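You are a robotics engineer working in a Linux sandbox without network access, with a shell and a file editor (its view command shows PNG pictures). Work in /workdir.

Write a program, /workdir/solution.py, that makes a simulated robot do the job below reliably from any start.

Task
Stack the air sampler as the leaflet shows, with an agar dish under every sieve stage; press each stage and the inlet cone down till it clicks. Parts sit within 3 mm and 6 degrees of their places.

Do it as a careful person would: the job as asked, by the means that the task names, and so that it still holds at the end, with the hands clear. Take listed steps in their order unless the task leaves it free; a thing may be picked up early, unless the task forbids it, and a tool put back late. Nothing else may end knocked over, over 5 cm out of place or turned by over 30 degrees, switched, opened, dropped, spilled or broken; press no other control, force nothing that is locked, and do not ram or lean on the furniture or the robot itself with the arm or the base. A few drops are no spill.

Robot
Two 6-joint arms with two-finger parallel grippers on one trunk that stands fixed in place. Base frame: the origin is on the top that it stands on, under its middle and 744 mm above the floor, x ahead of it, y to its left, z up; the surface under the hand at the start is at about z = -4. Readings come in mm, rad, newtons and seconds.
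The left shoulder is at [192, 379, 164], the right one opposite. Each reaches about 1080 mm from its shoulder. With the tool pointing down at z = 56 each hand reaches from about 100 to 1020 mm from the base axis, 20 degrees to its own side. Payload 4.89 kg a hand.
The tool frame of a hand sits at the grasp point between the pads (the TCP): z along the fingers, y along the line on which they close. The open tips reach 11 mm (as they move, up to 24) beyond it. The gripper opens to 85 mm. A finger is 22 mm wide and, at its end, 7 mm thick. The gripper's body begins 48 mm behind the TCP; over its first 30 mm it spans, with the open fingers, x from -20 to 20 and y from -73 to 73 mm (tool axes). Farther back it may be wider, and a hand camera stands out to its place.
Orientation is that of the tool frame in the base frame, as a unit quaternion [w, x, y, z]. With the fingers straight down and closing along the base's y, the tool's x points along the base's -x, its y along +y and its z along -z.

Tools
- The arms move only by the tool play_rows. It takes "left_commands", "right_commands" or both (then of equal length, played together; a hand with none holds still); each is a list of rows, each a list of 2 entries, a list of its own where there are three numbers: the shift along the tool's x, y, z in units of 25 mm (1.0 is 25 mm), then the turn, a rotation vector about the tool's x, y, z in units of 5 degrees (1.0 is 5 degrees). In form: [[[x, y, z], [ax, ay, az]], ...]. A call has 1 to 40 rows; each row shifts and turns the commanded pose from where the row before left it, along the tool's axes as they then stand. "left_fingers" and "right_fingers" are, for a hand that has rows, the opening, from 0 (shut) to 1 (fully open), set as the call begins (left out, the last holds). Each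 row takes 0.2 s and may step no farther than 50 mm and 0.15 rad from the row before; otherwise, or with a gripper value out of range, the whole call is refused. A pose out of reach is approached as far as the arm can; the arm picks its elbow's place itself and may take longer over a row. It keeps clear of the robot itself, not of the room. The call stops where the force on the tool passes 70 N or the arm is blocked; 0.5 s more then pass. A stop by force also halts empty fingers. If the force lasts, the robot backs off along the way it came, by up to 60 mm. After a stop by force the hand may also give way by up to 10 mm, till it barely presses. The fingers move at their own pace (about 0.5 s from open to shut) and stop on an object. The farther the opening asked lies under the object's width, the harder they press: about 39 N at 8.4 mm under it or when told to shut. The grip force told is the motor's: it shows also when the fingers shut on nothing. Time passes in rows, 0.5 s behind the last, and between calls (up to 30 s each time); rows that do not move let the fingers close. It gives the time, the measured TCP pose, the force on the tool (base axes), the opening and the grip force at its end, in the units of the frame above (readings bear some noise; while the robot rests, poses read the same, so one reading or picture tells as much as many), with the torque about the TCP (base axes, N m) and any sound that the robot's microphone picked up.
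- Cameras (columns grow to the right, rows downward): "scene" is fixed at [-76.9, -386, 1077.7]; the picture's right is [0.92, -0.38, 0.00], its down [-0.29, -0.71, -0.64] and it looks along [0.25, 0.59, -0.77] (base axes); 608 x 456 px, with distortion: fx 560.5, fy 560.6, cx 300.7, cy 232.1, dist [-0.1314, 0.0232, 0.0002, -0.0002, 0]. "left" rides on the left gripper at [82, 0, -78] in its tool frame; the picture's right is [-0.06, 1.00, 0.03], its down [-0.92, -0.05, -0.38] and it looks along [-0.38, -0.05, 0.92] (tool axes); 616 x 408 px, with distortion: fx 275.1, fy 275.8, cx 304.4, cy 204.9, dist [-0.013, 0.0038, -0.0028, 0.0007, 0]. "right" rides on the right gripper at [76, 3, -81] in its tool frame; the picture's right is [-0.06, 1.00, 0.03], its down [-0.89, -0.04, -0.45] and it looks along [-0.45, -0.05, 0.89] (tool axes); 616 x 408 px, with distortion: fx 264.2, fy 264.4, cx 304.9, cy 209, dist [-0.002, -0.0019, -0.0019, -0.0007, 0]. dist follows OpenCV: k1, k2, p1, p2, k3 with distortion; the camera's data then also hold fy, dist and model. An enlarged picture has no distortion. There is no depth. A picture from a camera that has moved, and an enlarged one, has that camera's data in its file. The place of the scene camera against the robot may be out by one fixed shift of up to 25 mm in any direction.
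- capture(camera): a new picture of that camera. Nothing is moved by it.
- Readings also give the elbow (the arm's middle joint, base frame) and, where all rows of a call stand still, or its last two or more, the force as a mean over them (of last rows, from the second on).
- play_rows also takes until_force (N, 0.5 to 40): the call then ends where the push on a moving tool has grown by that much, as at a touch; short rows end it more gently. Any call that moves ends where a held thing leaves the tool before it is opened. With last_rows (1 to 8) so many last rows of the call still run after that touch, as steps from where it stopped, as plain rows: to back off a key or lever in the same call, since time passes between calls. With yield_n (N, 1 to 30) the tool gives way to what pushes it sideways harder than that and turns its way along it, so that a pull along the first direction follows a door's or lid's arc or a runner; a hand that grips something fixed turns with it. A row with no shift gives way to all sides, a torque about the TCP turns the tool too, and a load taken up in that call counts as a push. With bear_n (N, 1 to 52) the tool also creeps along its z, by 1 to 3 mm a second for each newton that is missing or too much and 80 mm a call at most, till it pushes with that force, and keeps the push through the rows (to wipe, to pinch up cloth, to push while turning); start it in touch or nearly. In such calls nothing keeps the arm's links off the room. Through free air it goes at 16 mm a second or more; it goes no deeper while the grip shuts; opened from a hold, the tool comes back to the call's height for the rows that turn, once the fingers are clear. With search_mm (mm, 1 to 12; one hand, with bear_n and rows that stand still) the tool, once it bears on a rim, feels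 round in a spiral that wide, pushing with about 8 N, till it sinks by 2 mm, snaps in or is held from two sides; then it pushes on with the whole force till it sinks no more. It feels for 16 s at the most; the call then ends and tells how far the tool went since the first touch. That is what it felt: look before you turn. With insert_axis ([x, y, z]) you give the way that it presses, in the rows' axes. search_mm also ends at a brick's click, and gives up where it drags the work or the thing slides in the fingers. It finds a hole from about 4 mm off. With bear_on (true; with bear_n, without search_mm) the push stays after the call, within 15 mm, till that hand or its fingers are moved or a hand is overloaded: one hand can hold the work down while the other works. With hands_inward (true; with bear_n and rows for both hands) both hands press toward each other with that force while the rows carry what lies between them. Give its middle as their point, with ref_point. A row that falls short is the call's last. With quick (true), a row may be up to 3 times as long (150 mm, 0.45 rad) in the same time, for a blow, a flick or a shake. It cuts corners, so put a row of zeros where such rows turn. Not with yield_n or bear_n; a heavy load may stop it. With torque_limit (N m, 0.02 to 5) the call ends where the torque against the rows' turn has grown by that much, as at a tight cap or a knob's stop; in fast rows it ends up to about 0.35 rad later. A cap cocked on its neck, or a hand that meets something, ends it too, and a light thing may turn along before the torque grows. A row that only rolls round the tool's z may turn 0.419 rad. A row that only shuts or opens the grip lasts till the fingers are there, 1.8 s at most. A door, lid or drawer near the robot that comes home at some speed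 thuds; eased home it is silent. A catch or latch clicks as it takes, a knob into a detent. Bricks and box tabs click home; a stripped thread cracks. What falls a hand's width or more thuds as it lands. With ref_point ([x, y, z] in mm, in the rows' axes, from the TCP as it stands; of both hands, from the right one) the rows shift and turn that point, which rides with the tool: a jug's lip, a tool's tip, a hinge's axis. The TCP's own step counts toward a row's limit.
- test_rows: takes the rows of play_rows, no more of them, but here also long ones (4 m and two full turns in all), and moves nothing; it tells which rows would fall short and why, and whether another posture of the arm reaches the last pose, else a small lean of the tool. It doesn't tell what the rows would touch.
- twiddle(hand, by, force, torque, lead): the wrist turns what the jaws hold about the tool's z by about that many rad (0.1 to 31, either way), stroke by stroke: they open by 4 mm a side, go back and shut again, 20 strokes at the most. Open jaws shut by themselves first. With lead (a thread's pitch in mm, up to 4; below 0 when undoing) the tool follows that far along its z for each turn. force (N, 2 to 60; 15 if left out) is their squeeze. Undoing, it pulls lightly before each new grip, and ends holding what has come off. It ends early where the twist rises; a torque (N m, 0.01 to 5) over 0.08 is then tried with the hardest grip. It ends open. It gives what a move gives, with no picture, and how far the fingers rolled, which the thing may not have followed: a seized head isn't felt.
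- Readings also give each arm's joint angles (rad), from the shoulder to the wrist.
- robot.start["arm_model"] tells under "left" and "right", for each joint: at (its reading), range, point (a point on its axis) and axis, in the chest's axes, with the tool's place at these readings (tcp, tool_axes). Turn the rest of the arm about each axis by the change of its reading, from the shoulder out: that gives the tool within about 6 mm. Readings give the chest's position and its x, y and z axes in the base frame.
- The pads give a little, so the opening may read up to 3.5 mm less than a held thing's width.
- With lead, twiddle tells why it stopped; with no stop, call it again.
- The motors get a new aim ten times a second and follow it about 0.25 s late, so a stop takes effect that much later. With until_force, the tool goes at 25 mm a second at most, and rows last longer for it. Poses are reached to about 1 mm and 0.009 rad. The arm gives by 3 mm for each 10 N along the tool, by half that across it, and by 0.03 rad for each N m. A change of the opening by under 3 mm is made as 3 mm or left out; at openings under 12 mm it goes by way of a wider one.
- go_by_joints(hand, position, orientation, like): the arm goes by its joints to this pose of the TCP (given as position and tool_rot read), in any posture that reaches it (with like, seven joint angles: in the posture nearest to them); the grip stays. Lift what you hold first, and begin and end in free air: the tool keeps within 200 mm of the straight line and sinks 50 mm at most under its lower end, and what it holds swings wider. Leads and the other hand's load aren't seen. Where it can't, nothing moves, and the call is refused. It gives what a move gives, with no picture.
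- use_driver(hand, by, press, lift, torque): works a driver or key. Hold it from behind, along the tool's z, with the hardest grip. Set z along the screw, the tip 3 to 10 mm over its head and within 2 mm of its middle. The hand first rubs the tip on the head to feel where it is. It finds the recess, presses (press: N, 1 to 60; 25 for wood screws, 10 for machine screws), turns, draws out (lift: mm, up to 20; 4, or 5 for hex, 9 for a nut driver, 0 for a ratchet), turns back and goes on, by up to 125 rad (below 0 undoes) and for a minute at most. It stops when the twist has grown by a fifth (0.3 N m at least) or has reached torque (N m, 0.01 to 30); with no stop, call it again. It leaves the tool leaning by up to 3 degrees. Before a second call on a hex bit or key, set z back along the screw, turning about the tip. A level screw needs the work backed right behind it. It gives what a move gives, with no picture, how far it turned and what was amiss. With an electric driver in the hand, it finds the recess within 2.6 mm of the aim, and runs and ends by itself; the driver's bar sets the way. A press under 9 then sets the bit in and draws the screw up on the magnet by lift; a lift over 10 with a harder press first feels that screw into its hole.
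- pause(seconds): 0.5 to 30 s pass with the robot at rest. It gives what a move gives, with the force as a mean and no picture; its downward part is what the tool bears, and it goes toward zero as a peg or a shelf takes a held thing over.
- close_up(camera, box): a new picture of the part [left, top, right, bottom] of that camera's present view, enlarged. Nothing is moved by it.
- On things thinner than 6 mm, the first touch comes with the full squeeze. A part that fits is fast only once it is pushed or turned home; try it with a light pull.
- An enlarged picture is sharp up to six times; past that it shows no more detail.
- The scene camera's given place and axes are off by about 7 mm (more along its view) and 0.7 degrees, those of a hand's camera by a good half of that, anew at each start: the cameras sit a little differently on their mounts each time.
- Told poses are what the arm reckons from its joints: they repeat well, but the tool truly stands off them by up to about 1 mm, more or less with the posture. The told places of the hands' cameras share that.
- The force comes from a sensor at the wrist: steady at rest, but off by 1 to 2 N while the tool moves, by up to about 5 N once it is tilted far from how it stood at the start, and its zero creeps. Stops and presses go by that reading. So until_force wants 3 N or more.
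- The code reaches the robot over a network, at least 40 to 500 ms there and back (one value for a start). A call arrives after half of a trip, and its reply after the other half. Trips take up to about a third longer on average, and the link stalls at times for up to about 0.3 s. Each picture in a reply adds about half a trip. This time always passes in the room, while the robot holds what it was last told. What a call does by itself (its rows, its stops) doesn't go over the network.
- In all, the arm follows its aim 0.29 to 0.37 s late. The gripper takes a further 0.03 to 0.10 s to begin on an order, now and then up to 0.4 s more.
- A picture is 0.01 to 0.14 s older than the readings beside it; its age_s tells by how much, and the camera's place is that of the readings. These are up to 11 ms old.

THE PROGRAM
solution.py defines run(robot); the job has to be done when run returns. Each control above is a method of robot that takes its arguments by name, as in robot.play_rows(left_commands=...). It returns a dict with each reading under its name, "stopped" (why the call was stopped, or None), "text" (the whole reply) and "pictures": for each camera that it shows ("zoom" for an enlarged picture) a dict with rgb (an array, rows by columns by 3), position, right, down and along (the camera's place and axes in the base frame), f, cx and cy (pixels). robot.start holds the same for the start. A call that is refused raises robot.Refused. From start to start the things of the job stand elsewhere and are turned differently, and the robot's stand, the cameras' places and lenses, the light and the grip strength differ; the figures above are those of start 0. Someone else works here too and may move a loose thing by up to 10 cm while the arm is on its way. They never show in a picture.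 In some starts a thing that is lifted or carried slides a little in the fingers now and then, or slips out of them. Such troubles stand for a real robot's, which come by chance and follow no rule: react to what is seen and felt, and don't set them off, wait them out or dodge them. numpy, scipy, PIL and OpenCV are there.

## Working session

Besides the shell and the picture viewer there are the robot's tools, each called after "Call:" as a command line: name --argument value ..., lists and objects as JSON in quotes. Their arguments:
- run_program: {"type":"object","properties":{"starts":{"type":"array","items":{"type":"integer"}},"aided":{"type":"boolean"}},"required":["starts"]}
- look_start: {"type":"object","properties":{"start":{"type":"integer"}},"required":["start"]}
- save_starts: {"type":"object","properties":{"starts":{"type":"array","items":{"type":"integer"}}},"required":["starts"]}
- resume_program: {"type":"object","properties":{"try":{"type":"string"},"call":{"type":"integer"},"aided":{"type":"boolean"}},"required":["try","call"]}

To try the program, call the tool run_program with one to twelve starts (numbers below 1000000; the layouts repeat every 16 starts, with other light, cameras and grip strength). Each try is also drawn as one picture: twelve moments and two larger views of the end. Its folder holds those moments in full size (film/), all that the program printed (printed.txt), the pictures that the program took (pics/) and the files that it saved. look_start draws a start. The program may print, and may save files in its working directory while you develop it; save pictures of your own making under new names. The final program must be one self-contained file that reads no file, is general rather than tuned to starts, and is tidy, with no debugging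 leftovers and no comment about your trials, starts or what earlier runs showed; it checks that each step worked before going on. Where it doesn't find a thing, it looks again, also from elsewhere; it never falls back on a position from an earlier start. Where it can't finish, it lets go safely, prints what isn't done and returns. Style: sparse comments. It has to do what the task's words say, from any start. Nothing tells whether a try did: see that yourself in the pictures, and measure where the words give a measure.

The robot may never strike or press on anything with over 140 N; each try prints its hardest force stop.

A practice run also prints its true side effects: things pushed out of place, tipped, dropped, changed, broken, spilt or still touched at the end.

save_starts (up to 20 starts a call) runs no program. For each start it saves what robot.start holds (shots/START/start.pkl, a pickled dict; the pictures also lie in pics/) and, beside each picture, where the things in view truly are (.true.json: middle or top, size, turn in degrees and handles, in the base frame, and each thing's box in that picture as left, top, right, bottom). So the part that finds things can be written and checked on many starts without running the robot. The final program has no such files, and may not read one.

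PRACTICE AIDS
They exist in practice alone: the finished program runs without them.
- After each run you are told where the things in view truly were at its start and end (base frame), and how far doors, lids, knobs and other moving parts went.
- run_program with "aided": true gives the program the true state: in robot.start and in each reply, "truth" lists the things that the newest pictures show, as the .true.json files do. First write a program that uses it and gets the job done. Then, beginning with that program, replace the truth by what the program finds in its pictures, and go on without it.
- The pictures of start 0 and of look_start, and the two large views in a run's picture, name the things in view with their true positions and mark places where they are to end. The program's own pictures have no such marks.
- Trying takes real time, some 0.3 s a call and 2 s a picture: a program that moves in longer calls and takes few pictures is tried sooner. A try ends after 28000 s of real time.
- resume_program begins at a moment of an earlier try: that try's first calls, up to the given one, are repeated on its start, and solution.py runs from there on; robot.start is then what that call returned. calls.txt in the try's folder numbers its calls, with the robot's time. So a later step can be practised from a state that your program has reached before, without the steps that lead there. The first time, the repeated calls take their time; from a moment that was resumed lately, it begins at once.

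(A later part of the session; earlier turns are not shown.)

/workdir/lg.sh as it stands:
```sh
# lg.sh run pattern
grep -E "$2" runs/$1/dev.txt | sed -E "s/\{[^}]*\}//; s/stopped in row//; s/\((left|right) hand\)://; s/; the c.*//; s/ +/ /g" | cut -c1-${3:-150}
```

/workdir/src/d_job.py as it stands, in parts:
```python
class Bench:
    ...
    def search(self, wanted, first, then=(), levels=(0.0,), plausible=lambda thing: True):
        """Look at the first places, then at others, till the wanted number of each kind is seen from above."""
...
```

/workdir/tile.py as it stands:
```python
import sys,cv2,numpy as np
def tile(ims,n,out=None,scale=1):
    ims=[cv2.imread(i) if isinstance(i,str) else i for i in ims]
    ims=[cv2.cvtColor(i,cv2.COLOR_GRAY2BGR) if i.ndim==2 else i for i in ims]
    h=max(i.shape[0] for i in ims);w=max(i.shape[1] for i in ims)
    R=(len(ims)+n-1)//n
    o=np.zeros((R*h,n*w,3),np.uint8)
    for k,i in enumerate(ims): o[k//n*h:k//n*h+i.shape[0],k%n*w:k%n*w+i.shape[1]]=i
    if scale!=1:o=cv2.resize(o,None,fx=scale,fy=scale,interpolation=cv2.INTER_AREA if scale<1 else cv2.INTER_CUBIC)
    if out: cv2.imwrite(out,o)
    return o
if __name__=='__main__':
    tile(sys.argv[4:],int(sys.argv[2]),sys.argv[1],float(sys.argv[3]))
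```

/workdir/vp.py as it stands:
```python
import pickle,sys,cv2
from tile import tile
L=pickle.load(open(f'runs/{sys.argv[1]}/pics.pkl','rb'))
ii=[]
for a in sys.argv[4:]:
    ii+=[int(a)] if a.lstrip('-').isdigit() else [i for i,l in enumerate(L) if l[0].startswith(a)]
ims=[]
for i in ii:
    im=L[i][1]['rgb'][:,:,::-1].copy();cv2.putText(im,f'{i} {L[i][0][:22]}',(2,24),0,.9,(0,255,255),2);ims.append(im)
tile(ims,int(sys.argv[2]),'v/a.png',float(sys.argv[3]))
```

Call:
run_program --starts '[7,2,15,12]'

```text
start 7: the program ran to its end; ended at 601 s after 501 calls; force stops 0; side effects: none; picture: runs/015_start7/film.png
truly, at the start (base frame, mm): small agar dish middle [225.0, 121.0, 3.0], turned 158.0 degrees; small agar dish middle [228.0, 53.0, 3.0], turned -146.0 degrees; small agar dish middle [310.0, 150.0, 3.0], turned -18.0 degrees; small agar dish middle [304.0, 56.0, 3.0], turned -83.0 degrees; small agar dish middle [397.0, 122.0, 3.0], turned -174.0 degrees; small agar dish middle [387.0, 15.0, 3.0], turned -97.0 degrees; purple sieve stage middle [380.0, 645.0, 9.0], turned 86.0 degrees; blue sieve stage middle [332.0, 754.0, 9.0], turned -154.0 degrees; green sieve stage middle [283.0, 635.0, 9.0], turned 102.0 degrees; yellow sieve stage middle [471.0, 647.0, 9.0], turned 72.0 degrees; orange sieve stage middle [615.0, 644.0, 5.0], turned 54.0 degrees; red sieve stage middle [441.0, 734.0, 9.0], turned 53.0 degrees; inlet cone middle [461.0, 97.0, 24.0], turned -35.0 degrees; air sampler pump middle [411.0, 415.0, 23.0], turned -94.0 degrees; agar tray middle [341.0, 86.0, 0.0], turned -94.0 degrees; blue plug middle [525.0, -116.0, 1.0], turned 174.0 degrees
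truly, at the end (base frame, mm): purple sieve stage middle [411.0, 415.0, 60.0], turned 41.0 degrees; blue sieve stage middle [411.0, 415.0, 79.0], turned 134.0 degrees; green sieve stage middle [411.0, 415.0, 98.0], turned 42.0 degrees; yellow sieve stage middle [411.0, 415.0, 117.0], turned 42.0 degrees; red sieve stage middle [411.0, 415.0, 155.0], turned 8.0 degrees; inlet cone middle [411.0, 415.0, 189.0], turned 10.0 degrees; air sampler pump middle [411.0, 415.0, 23.0], turned -94.0 degrees; sampler leaflet middle [676.0, 358.0, 119.0], turned -98.0 degrees; fermenter controller middle [425.0, -542.0, 59.0], turned 38.0 degrees; blue plug middle [464.0, -713.0, 1.0], turned 174.0 degrees; yellow plug middle [497.0, -716.0, 1.0], turned 174.0 degrees
Trouble: stopped in row 5 (left hand): the held thing left the tool; the commanded pose is now the measured one.
Trouble: the cone is not where it was.
The sampler is stacked.

start 2: the program ran to its end; ended at 745 s after 784 calls; force stops 0; side effects: none; picture: runs/015_start2/film.png
truly, at the start (base frame, mm): small agar dish middle [212.0, 87.0, 8.0], turned -93.0 degrees; small agar dish middle [222.0, -12.0, 8.0], turned -11.0 degrees; small agar dish middle [294.0, 120.0, 8.0], turned -179.0 degrees; small agar dish middle [285.0, 29.0, 8.0], turned 57.0 degrees; small agar dish middle [383.0, 86.0, 8.0], turned 146.0 degrees; small agar dish middle [343.0, -11.0, 8.0], turned 82.0 degrees; purple sieve stage middle [308.0, 658.0, 14.0], turned -89.0 degrees; blue sieve stage middle [503.0, 627.0, 14.0], turned 122.0 degrees; green sieve stage middle [402.0, 641.0, 14.0], turned 147.0 degrees; yellow sieve stage middle [483.0, 545.0, 14.0], turned -164.0 degrees; orange sieve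 stage middle [376.0, 575.0, 14.0], turned 178.0 degrees; red sieve stage middle [252.0, 593.0, 14.0], turned -133.0 degrees; inlet cone middle [439.0, 62.0, 28.0], turned -100.0 degrees; sampler leaflet middle [619.0, 199.0, 121.0], turned -84.0 degrees; agar tray middle [318.0, 51.0, 5.0], turned -89.0 degrees; blue plug middle [521.0, -185.0, 6.0], turned 176.0 degrees
truly, at the end (base frame, mm): small agar dish middle [397.0, 333.0, 151.0], turned 142.0 degrees; purple sieve stage middle [396.0, 334.0, 64.0], turned -134.0 degrees; blue sieve stage middle [396.0, 334.0, 82.0], turned 92.0 degrees; green sieve stage middle [397.0, 334.0, 101.0], turned 117.0 degrees; yellow sieve stage middle [397.0, 334.0, 119.0], turned -179.0 degrees; orange sieve stage middle [397.0, 334.0, 138.0], turned 148.0 degrees; red sieve stage middle [397.0, 334.0, 157.0], turned 167.0 degrees; inlet cone middle [397.0, 334.0, 189.0], turned -55.0 degrees; air sampler pump middle [396.0, 334.0, 27.0], turned -101.0 degrees; sampler leaflet middle [619.0, 199.0, 121.0], turned -84.0 degrees; fermenter controller middle [507.0, -570.0, 66.0], turned 94.0 degrees; blue plug middle [482.0, -784.0, 6.0], turned 176.0 degrees
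Trouble: something is in the fingers' way.
Trouble: something is in the fingers' way.
Trouble: something is in the fingers' way.
Trouble: something is in the fingers' way.
Trouble: something is in the fingers' way.
The sampler is stacked.

start 15: the program ran to its end; ended at 850 s after 840 calls; force stops 0; side effects: none; picture: runs/015_start15/film.png
truly, at the start (base frame, mm): small agar dish middle [204.0, -421.0, 8.0], turned 171.0 degrees; small agar dish middle [199.0, -517.0, 8.0], turned 37.0 degrees; small agar dish middle [269.0, -403.0, 8.0], turned 81.0 degrees; small agar dish middle [320.0, -508.0, 8.0], turned -27.0 degrees; small agar dish middle [380.0, -392.0, 8.0], turned -5.0 degrees; small agar dish middle [404.0, -495.0, 8.0], turned 14.0 degrees; purple sieve stage middle [219.0, 271.0, 14.0], turned 84.0 degrees; blue sieve stage middle [193.0, 178.0, 14.0], turned -48.0 degrees; green sieve stage middle [321.0, 217.0, 14.0], turned -166.0 degrees; yellow sieve stage middle [420.0, 175.0, 14.0], turned -110.0 degrees; orange sieve stage middle [315.0, 134.0, 14.0], turned -157.0 degrees; red sieve stage middle [439.0, 109.0, 14.0], turned 58.0 degrees; inlet cone middle [442.0, -437.0, 29.0], turned 8.0 degrees; sampler leaflet middle [625.0, -87.0, 129.0], turned -83.0 degrees; air sampler pump middle [352.0, -129.0, 29.0], turned -92.0 degrees; sieve tray middle [320.0, 193.0, 4.0], turned -104.0 degrees
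truly, at the end (base frame, mm): small agar dish middle [204.0, -421.0, 8.0], turned 171.0 degrees; small agar dish middle [199.0, -517.0, 8.0], turned 37.0 degrees; small agar dish middle [269.0, -403.0, 8.0], turned 81.0 degrees; small agar dish middle [320.0, -508.0, 8.0], turned -27.0 degrees; small agar dish middle [352.0, -128.0, 81.0], turned -78.0 degrees; purple sieve stage middle [352.0, -129.0, 67.0], turned 98.0 degrees; blue sieve stage middle [194.0, 178.0, 14.0], turned -49.0 degrees; green sieve stage middle [321.0, 216.0, 14.0], turned -165.0 degrees; yellow sieve stage middle [420.0, 175.0, 14.0], turned -110.0 degrees; orange sieve stage middle [315.0, 133.0, 14.0], turned -157.0 degrees; red sieve stage middle [439.0, 108.0, 14.0], turned 58.0 degrees; inlet cone middle [442.0, -437.0, 29.0], turned 8.0 degrees; sieve tray middle [320.0, 192.0, 4.0], turned -104.0 degrees; air sampler pump middle [352.0, -129.0, 29.0], turned -92.0 degrees; folded teal t-shirt middle [486.0, 500.0, 27.0], turned 95.0 degrees
Trouble: the stack is out of reach.
Trouble: the stack is out of reach.
Trouble: the stack is out of reach.
Trouble: the stack is out of reach.
Trouble: the stack is out of reach.
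Trouble: the stack is out of reach.
Trouble: the stack is out of reach.
Trouble: the stack is out of reach.
Trouble: the stack is out of reach.
Trouble: the stack is out of reach.
Stopped, as a step keeps failing. Not stacked: blue, dish, green, dish, yellow, dish, orange, dish, red, cone.

start 12: the program ran to its end; ended at 996 s after 1323 calls; force stops 0; side effects: none; picture: runs/015_start12/film.png
truly, at the start (base frame, mm): small agar dish middle [427.0, -216.0, 2.0], turned 118.0 degrees; small agar dish middle [346.0, -157.0, 2.0], turned -105.0 degrees; small agar dish middle [361.0, -252.0, 2.0], turned -170.0 degrees; small agar dish middle [292.0, -212.0, 2.0], turned -131.0 degrees; small agar dish middle [298.0, -328.0, 2.0], turned -101.0 degrees; small agar dish middle [245.0, -272.0, 2.0], turned 17.0 degrees; purple sieve stage middle [857.0, -624.0, 8.0], turned 130.0 degrees; blue sieve stage middle [695.0, -651.0, 8.0], turned -133.0 degrees; green sieve stage middle [787.0, -713.0, 8.0], turned 95.0 degrees; yellow sieve stage middle [651.0, -731.0, 8.0], turned 43.0 degrees; orange sieve stage middle [727.0, -799.0, 8.0], turned 73.0 degrees; red sieve stage middle [778.0, -566.0, 8.0], turned -149.0 degrees; inlet cone middle [245.0, -348.0, 22.0], turned 113.0 degrees; sampler leaflet middle [286.0, -630.0, 115.0], turned 132.0 degrees; agar tray middle [312.0, -256.0, 0.0], turned 139.0 degrees
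truly, at the end (base frame, mm): small agar dish middle [511.0, -496.0, 52.0], turned -150.0 degrees; purple sieve stage middle [511.0, -496.0, 58.0], turned -170.0 degrees; blue sieve stage middle [511.0, -496.0, 76.0], turned -103.0 degrees; green sieve stage middle [511.0, -496.0, 95.0], turned 110.0 degrees; yellow sieve stage middle [511.0, -496.0, 113.0], turned 59.0 degrees; orange sieve stage middle [511.0, -496.0, 132.0], turned 89.0 degrees; red sieve stage middle [511.0, -496.0, 150.0], turned -164.0 degrees; inlet cone middle [245.0, -348.0, 22.0], turned 113.0 degrees; agar tray middle [312.0, -256.0, 0.0], turned 139.0 degrees; sampler leaflet middle [286.0, -630.0, 115.0], turned 132.0 degrees
Trouble: the dish is not home.
Trouble: the dish is not home.
Trouble: the dish is not home.
Trouble: the dish is not where it was.
Trouble: the dish is not home.
Trouble: the dish is not home.
Trouble: the dish does not come off the stack.
Trouble: something is in the fingers' way.
Trouble: something is in the fingers' way.
Trouble: something is in the fingers' way.
Trouble: something is in the fingers' way.
Trouble: something is in the fingers' way.
Trouble: something is in the fingers' way.
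Trouble: something is in the fingers' way.
Trouble: something is in the fingers' way.
Trouble: something is in the fingers' way.
Trouble: something is in the fingers' way.
Stopped, as a step keeps failing. Not stacked: cone.
```

```bash
cd /workdir; tail -qn1 runs/015*/dev.txt; for s in 7 2 15 12; do echo == $s; sh lg.sh 015_start$s "CAL"; sh lg.sh 015_start$s "FLOOR" | awk '{printf "%s %s ",substr($2,1,2),$3}'; echo; sh lg.sh 015_start$s "RIM" | awk '{printf "%s ",$4}'; echo; grep " press 6" runs/015_start$s/dev.txt | awk '{printf "%s%s ",$6,$NF}';echo; done; grep -B3 -m2 "feel_floor some" runs/015_start2/dev.txt | cut -c1-170; grep -B3 -m2 "feel_floor some" runs/015_start12/dev.txt | cut -c1-170; sh lg.sh 015_start12 "ROUND|feel<lower|!!" 110| head -50; sh lg.sh 015_start15 "APPR|BARE" | head -14
```

```text
REAL 1061.3989408016205
REAL 827.8612251281738
REAL 767.9832377433777
REAL 615.1375997066498
== 7
CAL left 0.9448 [-2.02 0.66 -0.68 0.62 -0.94 -0.39] [410.26 415.08 -5.22]
di -0.16 pu -0.32 di 0.11 bl -0.6 bl 0.22 di 0.48 gr 0.11 di -0.07 ye -0.11 di 0.16 or 0.1 di 0.18 re 0.13 co -0.48 
-0.4 1.08 0.38 1.36 -0.14 1.4 0.3 1.26 0.16 1.28 0.18 1.36 0.06 1.73 0.23 

== 2
CAL left 0.9345 [-0. 1.67 0.25 0.36 0.44 0.17] [396.56 334.08 -0.85]
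di 0.56 pu 0.44 di 0.35 bl 10.32 di 0.33 gr 0.43 di 0.14 ye 9.9 di 0.28 or 0.48 di 0.24 re 9.87 co 0.52 
-0.79 1.18 0.08 0.98 0.08 0.98 -0.32 1.1 -0.0 0.98 -0.12 1.4 -0.1 0.95 -0.15 

== 15
CAL right 0.9924 [ 0.03 -3.97 -2.18 -0.51 -0.82 -0.17] [ 351.62 -128.07 -4.77]
CAL left 0.967 [ 1.04 -0.92 -0.38 0.36 -0.34 -0.23] [314.29 133.74 1.66]
di 1.11 pu 2.65 di 2.8 bl 1.81 bl 1.99 bl 2.11 bl 2.18 bl 2.13 bl 2.23 bl 2.12 bl 1.98 bl 1.8 bl 2.13 
2.24 0.93 0.03 

== 12
CAL right 0.9346 [ 1.24 -3.48 -4.02 0.49 0.18 -0.91] [ 511.16 -496.41 -14.81]
di 1.69 pu 2.21 di 1.29 bl 1.76 di 1.58 gr 2.19 di 1.17 ye 2.18 di 1.54 or 2.0 di 1.38 re 11.85 
7.08 1.17 -0.23 1.21 -0.19 1.24 -0.06 1.17 -0.13 1.01 -0.09 1.17 -0.33 

 105 r feel<lower<put_on 8 [ 510.4 -496.3 73.6 -0.53 0. ] F [ 0. -0.6 1. ] w 36.0 22.7 8 touch; the 
ROUND [ 511. -496.69 50.24] [0.01 0.03]
ROUND [ 511.09 -496.45 50.24] [-0.47 0.2 ]
 136 r feel<lower<put_on 9 [ 511.3 -496.9 72.4 -0.52 0. ] F [-0.2 0. 0.7] w 53.2 46.3 9 touch; the 
 178 r feel<lower<put_on 9 [ 511. -495.9 92.5 -0.52 -0. ] F [-0.1 -0.8 0.4] w 35.2 18.3 9 touch; the 
ROUND [ 511.22 -494.37 68.71] [ 0.51 -0.24]
ROUND [ 511.13 -496.4 68.71] [0.29 0.62]
 226 r feel<lower<put_on 8 [ 510.3 -496.1 90.4 -0.52 -0. ] F [ 0. -0.9 0.5] w 53.2 37.0 8 touch; the 
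 271 r feel<lower<put_on 8 [ 510.6 -495.8 111.2 -0.53 -0. ] F [ 0.3 -0.7 -0.2] w 35.2 17.9 8 touch; the 
ROUND [ 510.94 -494.47 87.17] [ 1.15 -0.48]
ROUND [ 511.75 -494.52 87.17] [ 0.22 -0.47]
 319 r feel<lower<put_on 9 [ 511.5 -494.8 109.5 -0.53 0. ] F [ 0.3 -1.6 0.3] w 53.2 45.7 8 touch; the 
 363 r feel<lower<put_on 9 [ 510.6 -494.3 129.8 -0.52 0. ] F [ 0.4 -0.7 0.6] w 36.0 18.8 9 touch; the 
ROUND [ 511.47 -495.05 105.84] [-0.02 0.03]
ROUND [ 511.3 -495.33 105.84] [-0.03 -0.01]
 410 r feel<lower<put_on 9 [ 511.4 -495. 127.9 -0.52 0. ] F [ 0.4 -1. 0.3] w 53.6 45.9 9 touch; the 
!! trace the dish is not where it was
!! measure the dish is not where it was
!! pick the dish is not where it was
 480 r feel<lower<put_on 9 [ 511.5 -495.6 148.1 -0.52 -0. ] F [ 0.4 -0.2 -0.2] w 35.6 17.6 9 touch; the 
ROUND [ 510.96 -495.4 124.41] [ 0.09 -0.1 ]
ROUND [ 511.5 -495.27 124.41] [0.04 0.03]
 536 r feel<lower<put_on 9 [ 511.9 -495.2 146.2 -0.53 -0. ] F [ 0. -0.5 0.2] w 53.2 37.1 8 touch; the 
 610 r feel<lower<put_on 9 [ 512. -494.7 166.9 -0.52 0. ] F [ 0.3 -0.2 0.5] w 35.2 17.8 9 touch; the 
ROUND [ 511.34 -495.36 143.05] [1.2 1.87]
ROUND [ 511.39 -495.36 143.05] [1.2 1.88]
!! pick the dish does not come off the stack
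ROUND [ 511.09 -493.15 143.05] [ 1.2 -0.32]
ROUND [ 511.34 -495.51 143.05] [1.22 1.86]
 670 r feel<lower<put_on 8 [ 510.6 -495.6 170.4 -0.52 0. ] F [ 1.3 -0.6 0.2] w 53.6 46.0 8 touch; the 
!! pick something is in the fingers' way
!! pick something is in the fingers' way
!! pick something is in the fingers' way
!! pick something is in the fingers' way
!! pick something is in the fingers' way
!! pick something is in the fingers' way
!! pick something is in the fingers' way
!! pick something is in the fingers' way
!! pick something is in the fingers' way
!! pick something is in the fingers' way
APPR right [ 351.62 -128.07 84.36 0.52 0. ]
APPR right dish [ 404.59 -488.17 27.59 4.45 0. ]
APPR right dish [ 351.62 -128.07 86.61 0.52 0. ]
APPR right dish [ 351.65 -128.18 86.61 0.52 0. ]
APPR right purple None
BARE [261.74 6.22 -2.51]
APPR left purple None
APPR left purple [223.32 268.61 24.25 0. 0.3 ]
APPR left purple [262.65 9.58 21.74 1.31 0.3 ]
APPR right purple [261.74 6.22 21.91 1.57 0. ]
APPR right purple [ 352.11 -128.04 89.82 0.52 0. ]
APPR right purple [ 351.75 -128.35 89.82 0.52 0. ]
APPR right dish [ 380.3 -385.18 27.59 1.83 0. ]
APPR right dish [ 351.78 -128.44 106.51 0.52 0. ]
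```

View /workdir/runs/015_start7/film.png

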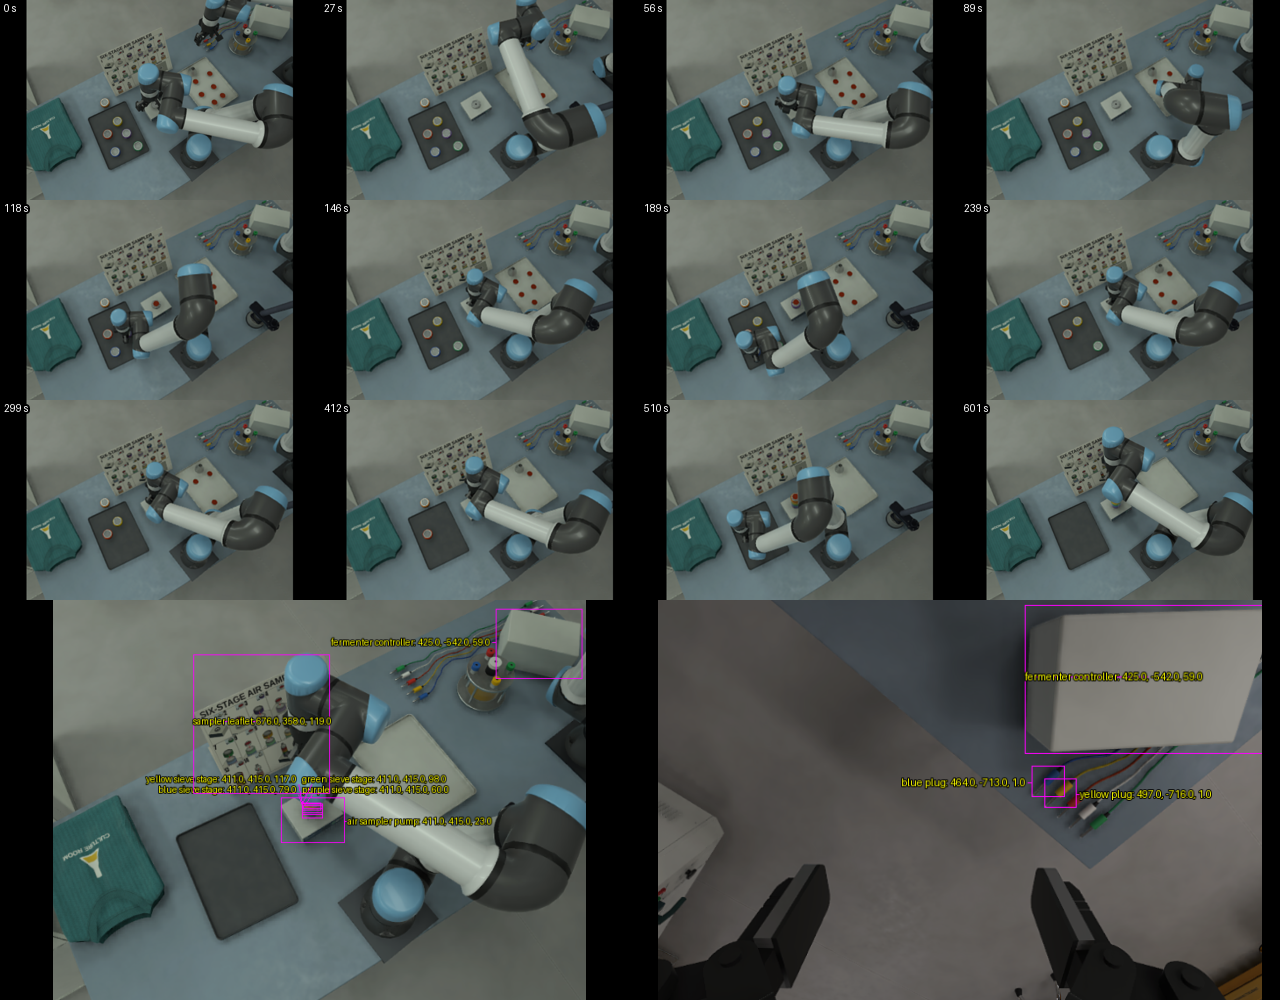

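```bash
cd /workdir; grep -B5 "pick some" runs/015_start2/dev.txt | cut -c1-150 | grep -E "MEAS|feel" | head; sh lg.sh 015_start2 "APPR left (dish|red)|BARE" | sed -n '13,22p';  grep -B5 -m2 "pick some" runs/015_start12/dev.txt | cut -c1-150 | head -6; python3 - <<'E'
import re
for s in (7,2,12,15):
  for l in open(f'/workdir/runs/015_start{s}/dev.txt'):
    m=re.search(r'F \[([^\]]*)\]',l)
    if m and 'press 6' not in l and 'put_on 7' not in l:
        F=[float(x) for x in m[1].split()]
        if (F[0]**2+F[1]**2)**.5>(1.7 if s==7 else 4) and (s!=7 or ' l ' in l): print(s,re.sub(' +',' ',l)[:130].strip())
E
sh lg.sh 015_start7 "APPR left orange"; python3 vp.py 015_start12 7 .4 measure\<fin
```

```text
MEAS red [252.07 592.96   1.98]
  519 l feel<pick 13 {'until_force': 4} [253.   596.4   30.8    1.31   0.29] F [0.3 0.5 0.8] w 69.2 0.6 stopped in row 13 (left hand): touch; the  
MEAS red [252.32 593.08   1.99]
  549 l feel<pick 13 {'until_force': 4} [253.5  597.2   30.8    1.31   0.29] F [1.1 0.5 1.3] w 69.2 0.1 stopped in row 13 (left hand): touch; the  
MEAS red [252.11 593.17   1.99]
  580 l feel<pick 13 {'until_force': 4} [252.7  597.2   31.     1.31   0.3 ] F [1.3 0.8 1.5] w 69.2 0.1 stopped in row 13 (left hand): touch; the  
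MEAS red [252.17 593.13   1.82]
  611 l feel<pick 13 {'until_force': 4} [253.6  597.5   31.2    1.31   0.3 ] F [1.  1.2 0.6] w 69.2 0.3 stopped in row 13 (left hand): touch; the  
MEAS red [251.97 593.07   1.84]
  641 l feel<pick 13 {'until_force': 4} [253.2  597.7   30.9    1.32   0.29] F [0.1 0.6 1.6] w 69.2 0.1 stopped in row 13 (left hand): touch; the  
APPR left dish [383.34 83.5 27.85 3.14 0. ]
APPR left dish [396.92 333.84 158.89 0.26 0. ]
APPR left dish [396.64 334.17 158.89 0.26 0. ]
APPR left dish [343.99 -14.46 27.85 5.5 0. ]
APPR left dish [396.61 334.5 177.47 0.26 0. ]
APPR left dish [396.52 334.15 177.47 0.26 0. ]
APPR left red None
BARE [342.26 553.88 -1.6 ]
APPR left red None
APPR left red [252.95 593.18 24.94 1.31 0.3 ]
  706 r move<go<pick 9  [ 309.   -354.    105.1    -0.27    0.3 ] F [1.6 0.7 0.3] w 69.2 0.0  
TRACE 120 cone [ 251.68 -341.3    51.4 ] [ 245.9  -347.33   51.4 ] 0.819 [1. 0.]
MEAS cone [ 244.45 -348.09  -22.61]
  709 r move<pick 8  [ 247.8  -349.1    57.7    -0.27    0.3 ] F [1.1 0.4 0.2] w 69.2 0.0  
  714 r feel<pick 28 {'until_force': 4} [ 248.1  -349.3    15.6    -0.25    0.3 ] F [1.3 0.7 0.4] w 69.2 0.0 stopped in row 23 (right hand): touch; th
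!! pick something is in the fingers' way
7 143 l press<finish 6 {'bear_n': 25} [410.7 414.8 94.9 0.26 0.01] F [-6.7 -2.7 25.5] w 33.5 6.4 snap
7 239 l press<finish 6 {'bear_n': 25} [410.4 415.6 113.5 0.26 0. ] F [-5.7 1.1 20.1] w 34.3 3.4 snap
7 310 l press<finish 6 {'bear_n': 25} [410.6 416.3 132.8 0.25 -0. ] F [-5.4 2. 22.9] w 34.8 6.3 snap
7 386 l press<finish 6 {'bear_n': 25} [410.4 416.3 151.9 0.26 0. ] F [-6.5 -1.6 24.4] w 34.3 4.9 snap
7 459 l press<finish 6 {'bear_n': 25} [410.9 414.3 170.9 0.26 -0. ] F [-2.9 -4.5 26.1] w 34.8 6.8 snap
7 535 l press<finish 6 {'bear_n': 38} [411.3 415.6 189.7 0.26 -0. ] F [-4. -2.8 38.1] w 34.8 8.3 snap
7 593 l press<finish 6 {'bear_n': 25} [410.8 415.7 239.9 0.26 -0.01] F [-1.4 -1.7 23.9] w 14.3 1.1
7 595 l press<finish 6 {'bear_n': 38} [410.9 415.3 238.8 0.26 -0.01] F [-4.3 -3.1 37.6] w 14.9 2.1 snap
7 596 l move<settle<feel_rim 1 [410.6 415.5 239. 0.26 0. ] F [-0.9 -1.8 12.5] w 14.3 0.2
2 154 l press<finish 6 {'bear_n': 25} [397.5 333.3 97.8 0.26 0. ] F [-5.9 -0.9 22.8] w 34.0 5.3 snap
2 302 l press<finish 6 {'bear_n': 25} [397.6 333.6 136. 0.26 -0. ] F [-6.7 -0.3 25.5] w 34.5 7.4
2 304 l press<finish 6 {'bear_n': 38} [396.9 333.3 135.1 0.26 -0. ] F [-10.4 -1. 37.8] w 34.5 8.1 snap
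2 460 l press<finish 6 {'bear_n': 25} [397.5 333.6 172.3 0.26 -0. ] F [-6.1 -3.9 25.9] w 34.0 7.1 snap
2 689 l press<finish 6 {'bear_n': 38} [397.7 333.4 190.9 0.26 -0. ] F [-7.2 -2.2 39.1] w 34.5 7.6 snap
12 149 r press<finish 6 {'bear_n': 25} [ 511.8 -497. 91.8 -0.52 -0. ] F [-6. 1.4 25.5] w 34.4 5.3 snap
12 239 r press<finish 6 {'bear_n': 25} [ 511.6 -496.7 111.1 -0.52 -0. ] F [-4.7 0.8 25.3] w 34.8 8.3
12 241 r press<finish 6 {'bear_n': 38} [ 511. -496.3 110.1 -0.52 -0. ] F [-8.9 3.7 37.4] w 34.8 7.5 snap
12 332 r press<finish 6 {'bear_n': 25} [ 511.7 -495.6 128.7 -0.52 -0. ] F [-5.4 1.8 24.7] w 34.8 7.2 snap
12 425 r press<finish 6 {'bear_n': 38} [ 511.9 -496.1 147.2 -0.52 -0. ] F [-6. 2.4 38.8] w 34.8 7.2 snap
12 550 r press<finish 6 {'bear_n': 25} [ 512.1 -495.5 165.8 -0.53 -0. ] F [-4.1 1.2 23.9] w 34.4 5.0 snap
12 685 r press<finish 6 {'bear_n': 38} [ 512.1 -496. 184.3 -0.52 -0.01] F [-4.8 2.3 37.7] w 34.8 7.0 snap
15 238 r press<finish 6 {'bear_n': 25} [ 351.7 -127.8 101.3 0.52 0. ] F [-6. -0.2 23.5] w 36.0 5.5 snap
APPR left orange [613.04 642.33 25.03 0.52 0. ]
APPR left orange [410.24 415.15 168.22 0.26 0. ]
APPR left orange [410.33 415.27 168.22 0.26 0. ]
```

View /workdir/v/a.png

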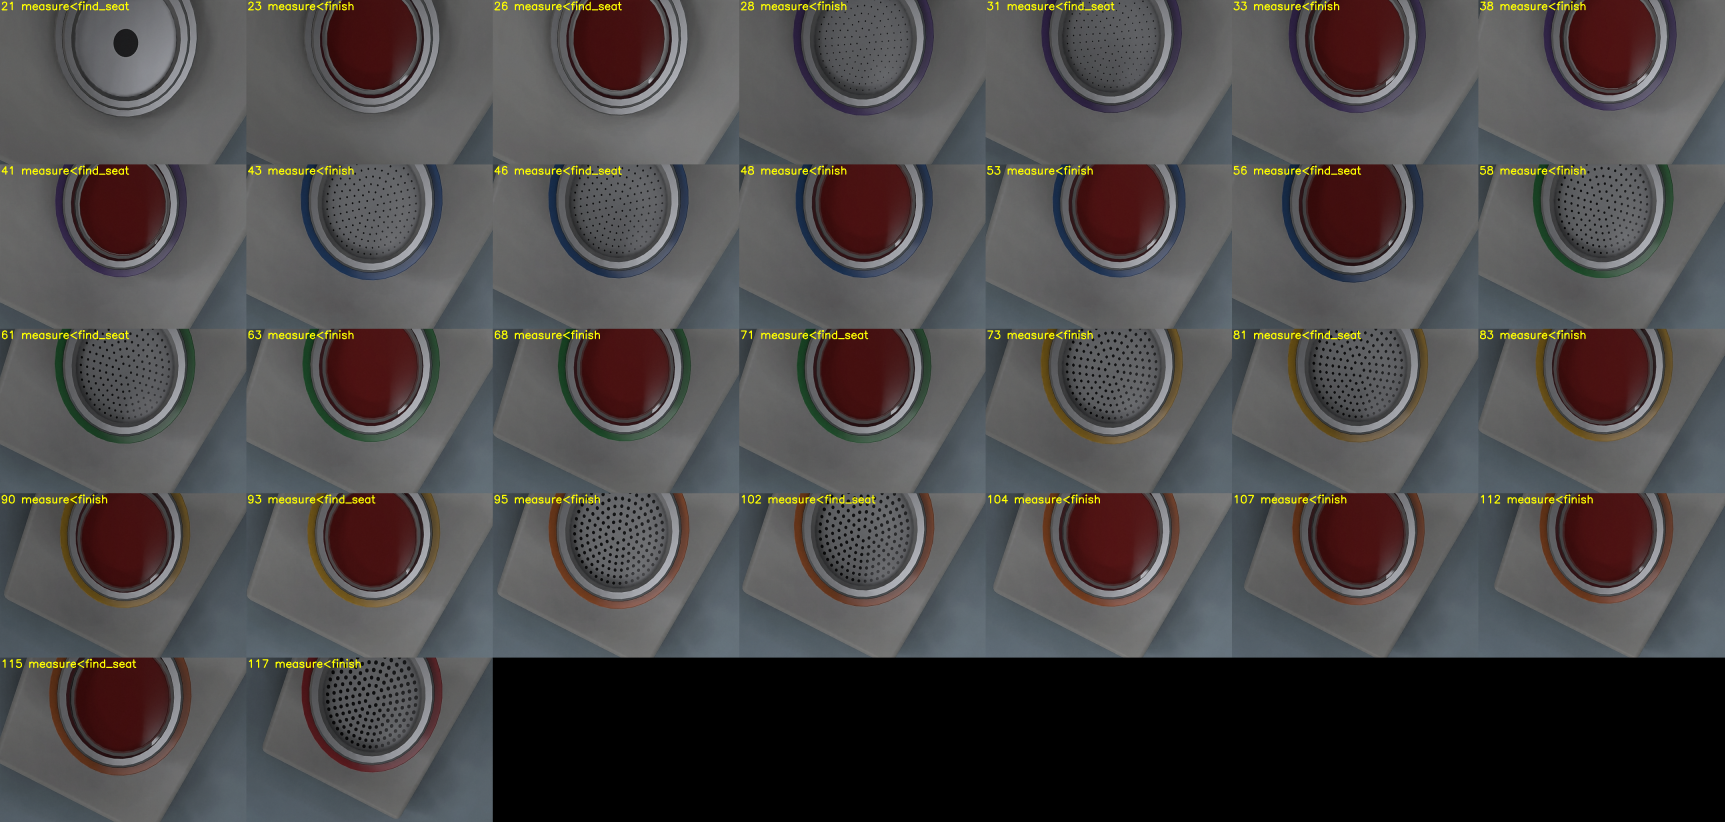

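```bash
cd /workdir && wc -l src/*.py && cat src/a_base.py src/b_arm.py
```

```text
  114 src/a_base.py
   40 src/arm0.py
  164 src/b_arm.py
  169 src/c_see.py
  518 src/d_job.py
   23 src/x_pairs.py
   33 src/x_reach.py
   39 src/z_dev.py
 1100 total
"""Stack the six-stage air sampler: dish, stage, ..., inlet cone. Lengths in mm, angles in rad."""
from collections import Counter
from dataclasses import dataclass, replace

import cv2
import numpy as np
from scipy import ndimage
from scipy.optimize import least_squares, linear_sum_assignment, minimize
from scipy.spatial import cKDTree
from scipy.spatial.transform import Rotation

UP = np.array([0.0, 0.0, 1.0])
STILL = [[0.0, 0.0, 0.0], [0.0, 0.0, 0.0]]
HIGH = 380.0
OPEN = 85.0


class Retry(Exception):
    """A step did not work, and may be tried again."""


class GiveUp(Exception):
    """The job cannot go on."""


def norm(v):
    return np.linalg.norm(v, axis=-1)


def unit(v):
    return v / np.maximum(norm(v), 1e-9)[..., None]


def wrap(angle):
    return (angle + np.pi) % (2 * np.pi) - np.pi


def heading(angle):
    return np.stack([np.cos(angle), np.sin(angle), np.zeros_like(angle)], -1)


def tip_reach(opening):
    return np.interp(opening, [0, 25, 37, 46, 56, 70, 85], [24.1, 23.9, 22.8, 21.7, 19.8, 16.4, 11.0])


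def pose(point, yaw, tilt=0.0):
    """A tool pose: TCP, the heading that its camera faces, and its lean about the closing line."""
    return np.array([*point, yaw, tilt], float)


def raised(tool, by):
    return tool + np.array([0, 0, by, 0, 0])


def at_height(tool, z):
    return raised(tool, z - tool[2])


def axes(tool):
    yaw, tilt = tool[..., 3], tool[..., 4, None]
    ahead = heading(yaw)
    x = UP * np.sin(tilt) - ahead * np.cos(tilt)
    z = -UP * np.cos(tilt) - ahead * np.sin(tilt)
    return np.stack([x, np.cross(z, x), z], -1)


class View:
    """A picture with its camera. The mount correction is shared, so it may be learnt later."""

    def __init__(self, picture, correction):
        self.rgb = np.ascontiguousarray(picture["rgb"], np.float32)
        self.size = np.array(self.rgb.shape[1::-1])
        self.told_place = np.array(picture["position"], float)
        self.told_axes = np.array([picture[k] for k in ("right", "down", "along")], float).T
        self.focal = np.array([picture["f"], picture.get("fy", picture["f"])], float)
        self.middle = np.array([picture["cx"], picture["cy"]], float)
        self.dist = np.array(picture.get("dist", np.zeros(5)), float)
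        self.correction = correction
        self.robot_spheres = []

    @property
    def place(self):
        return self.told_place + self.told_axes @ self.correction[:3]

    @property
    def axes(self):
        return self.told_axes @ cv2.Rodrigues(self.correction[3:])[0]

    def project(self, points):
        v = (points - self.place) @ self.axes
        depth = np.maximum(v[..., 2], 1e-3)
        x, y = v[..., 0] / depth, v[..., 1] / depth
        r2 = x * x + y * y
        k1, k2, p1, p2, k3 = self.dist
        gain = 1 + r2 * (k1 + r2 * (k2 + r2 * k3))
        bent = np.stack([x * gain + 2 * p1 * x * y + p2 * (r2 + 2 * x * x),
                         y * gain + 2 * p2 * x * y + p1 * (r2 + 2 * y * y)], -1)
        return np.where((r2 < 4)[..., None], bent * self.focal + self.middle, -1e4)

    def sample(self, points):
        """Colours at a grid of base-frame points, and which of them are in the picture."""
        pixels = self.project(points).astype(np.float32)
        inside = np.all((pixels >= 0) & (pixels <= self.size - 1), -1)
        return cv2.remap(self.rgb, pixels, None, cv2.INTER_LINEAR, borderMode=cv2.BORDER_REPLICATE), inside

    def hidden(self, points):
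        """Which points the robot itself covers."""
        rays = unit(points - self.place)
        covered = np.zeros(points.shape[:-1], bool)
        for centre, radius in self.robot_spheres:
            way = centre - self.place
            if norm(way) > radius + 18:
                covered |= rays @ way > np.sqrt(way @ way - (radius + 8) ** 2)
        return covered


class Arm:
    UPPER, FORE, OFFSET, WRIST, HAND = 425.0, 392.0, 134.0, 100.0, 242.0

    def __init__(self, robot, side, readings):
        self.robot, self.side, self.readings = robot, side, readings
        self.base = np.add(robot.start["arm_model"][side]["point"][0], robot.start["chest position"])
        self.inward = 1.0 if side == "right" else -1.0
        self.correction = np.zeros(6)
        self.calibrated = False
        self.load = None
        self.lens = self.capture()
        position, turn = self.frame()
        self.lens.told_place = turn.T @ (self.lens.told_place - position)
        self.lens.told_axes = turn.T @ self.lens.told_axes

    def read(self, name):
        return np.array(self.readings[f"{self.side}_{name}"], float)

    def frame(self):
        return self.read("position"), Rotation.from_quat(np.roll(self.read("tool_rot"), -1)).as_matrix()

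    @property
    def tool(self):
        position, turn = self.frame()
        return pose(position, np.arctan2(-turn[0, 1], turn[1, 1]), np.arctan2(turn[2, 0], -turn[2, 2]))

    @property
    def width(self):
        return float(self.read("gripper_width"))

    def distance(self, point):
        return norm(point[..., :2] - self.base[:2])

    def bearing(self, point):
        return np.arctan2(point[..., 1] - self.base[1], point[..., 0] - self.base[0])

    def wrist(self, tool):
        """The wrist's centre, and the heading of the plane in which the links swing."""
        centre = tool[..., :3] - self.HAND * axes(tool)[..., 2]
        aside = np.arcsin(np.minimum(1, self.OFFSET / self.distance(centre)))
        return centre, self.bearing(centre) - self.inward * aside

    def roll(self, tool):
        return wrap(tool[..., 3] - self.wrist(tool)[1])

    def rest(self, swing):
        """A high pose, swung outward by this angle."""
        return at_height(pose(self.base + 370 * heading(-self.inward * swing), -self.inward * swing), HIGH)

    def detour(self, goal, height, radius):
        """Stops to the goal that cross over at no less than this height and this distance from the base."""
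        up, over = (at_height(tool, max(tool[2], height)) for tool in (self.tool, goal))
        wide = [tool + np.r_[(radius - self.distance(tool)) * heading(self.bearing(tool)), 0, 0]
                for tool in (up, over) if self.distance(tool) < radius]
        return [up, *wide, over, goal]

    def spheres(self, path, opening):
        """Centres (one set for each pose) and radii of spheres that cover the hand, its load and the arm."""
        half, tip = opening / 2, tip_reach(opening)
        finger = [(x, half + 4, tip - z, 5) for x in (-6, 6) for z in (5, 15, 25)]
        finger += [(0, half + 12, tip - 42, 15), (0, half / 2 + 32, -38, 18), (0, 50, -62, 23), (0, 18, -70, 23)]
        camera = self.lens.told_place
        hand = finger + [(x, -y, z, r) for x, y, z, r in finger] + [(0, 0, z, 45) for z in (-115, -150, -190)]
        hand += [(camera[0], y, camera[2] - 10, 28) for y in (-15, 15)] + [(0, 0, -self.HAND, 62)]
        if self.load:
            radius = self.load.kind.radius
            hand += [(*(radius - 6) * heading(a)[:2], tip, 6) for a in np.arange(8) * np.pi / 4]
        hand = np.array(hand)
        turn = axes(path)
        centres, radii = [path[:, None, :3] + hand[:, :3] @ turn.transpose(0, 2, 1)], [hand[:, 3]]

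        wrist, swing = self.wrist(path)
        aside = heading(swing + self.inward * np.pi / 2)
        knuckle = wrist - self.inward * self.WRIST * unit(np.cross(turn[..., 2], aside))
        end = knuckle - self.OFFSET * aside
        span, along = norm(end - self.base)[:, None], unit(end - self.base)
        out = np.minimum((span ** 2 + self.UPPER ** 2 - self.FORE ** 2) / (2 * span), self.UPPER)
        elbow = self.base + out * along + np.sqrt(self.UPPER ** 2 - out ** 2) * self.inward * np.cross(along, aside)
        shoulder = self.base + 155 * aside
        for a, b, radius, count in ((wrist, knuckle, 48, 3), (knuckle, end, 48, 4), (end, elbow, 50, 9),
                                    (elbow + 140 * aside, shoulder, 62, 9), (shoulder, self.base + 0 * aside, 62, 4)):
            centres.append(np.linspace(a, b, count, axis=1))
            radii.append(np.full(count, radius))
        return np.concatenate(centres, 1), np.concatenate(radii)

    def path(self, stops, stride=35.0, turn=0.13):
        """Poses from here through the stops, swinging round the base and keeping the roll in its range."""
        polar = [np.array([self.distance(t), self.bearing(t), t[2], self.wrist(t)[1] + self.roll(t), t[4]])
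                 for t in (self.tool, *stops)]
        legs = []
        for a, b in zip(polar, polar[1:]):
            length = norm((b - a)[:3] * [1, max(a[0], b[0]), 1])
            count = int(max(length / stride, norm((b - a)[3:]) / turn)) + 1
            legs.append(np.linspace(a, b, count + 1))
        steps = np.concatenate(legs)[1:]
        return np.c_[self.base[:2] + steps[:, :1] * heading(steps[:, 1])[:, :2], steps[:, 2:]]

    def rows(self, path):
        position, turn = self.frame()
        rows = []
        for tool in path:
            spin = Rotation.from_matrix(turn.T @ axes(tool)).as_rotvec(degrees=True)
            rows.append([(turn.T @ (tool[:3] - position) / 25).tolist(), (spin / 5).tolist()])
            position, turn = tool[:3], axes(tool)
        return rows

    def reaches(self, stops):
        try:
            reply = self.robot.test_rows(**{f"{self.side}_commands": self.rows(self.path(stops, 120, 0.45))})
        except self.robot.Refused:
            return False
        return not any("short" in key for key in reply)

    def play(self, rows, opening=None, **options):
        if opening is not None:
            options[f"{self.side}_fingers"] = float(np.clip(opening / OPEN, 0, 1))
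        reply = self.robot.play_rows(**{f"{self.side}_commands": rows}, **options)
        self.readings.update(reply)
        return reply

    def move(self, *stops, stride=35.0):
        rows = self.rows(self.path(stops, stride))
        for first in range(0, len(rows), 40):
            reply = self.play(rows[first:first + 40])
            if "left the tool" in str(reply["stopped"]) and not self.load and len(stops) == 1:
                # Fingers that come off a pressed rim are taken for a lost grip.
                reply = self.play(self.rows(self.path(stops, stride)))
            if reply["stopped"] or any("out of reach" in key for key in reply):
                raise Retry(reply["stopped"] or "a pose is out of reach")

    def settle(self, goal):
        self.move(goal, stride=15)
        error = goal - self.tool
        if norm(error[:2]) > 0.8:
            self.move(np.r_[goal[:3] - 0.4 * error[:3], goal[3:]])

    def feel(self, goal):
        """Move gently toward the goal; tell whether something was touched on the way."""
        stride = max(2.0, norm((goal - self.tool)[:3]) / 30)
        return bool(self.play(self.rows(self.path([goal], stride)), until_force=4)["stopped"])

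    def fingers(self, opening):
        self.play([STILL] * 2, opening)

    def grips(self, width):
        return self.read("grasp_force") > 6 and width - 6 < self.width < width + 3

    def capture(self):
        return View(self.robot.capture(camera=self.side)["pictures"][self.side], self.correction)

    def zoom(self, point, radius):
        position, turn = self.frame()
        ring = point + radius * heading(np.arange(12) * np.pi / 6)
        pixels = np.clip(self.lens.project((ring - position) @ turn), 0, self.lens.size)
        if np.ptp(pixels, axis=0).min() < 20:
            raise Retry("the place is out of view")
        box = [int(v) for v in (*pixels.min(0), *pixels.max(0))]
        return View(self.robot.close_up(camera=self.side, box=box)["pictures"]["zoom"], self.correction)

    def camera_over(self, tool):
        """The pose at the same height whose camera stands straight above this pose's TCP."""
        return tool - np.r_[(axes(tool) @ self.lens.place)[:2], 0, 0, 0]
```

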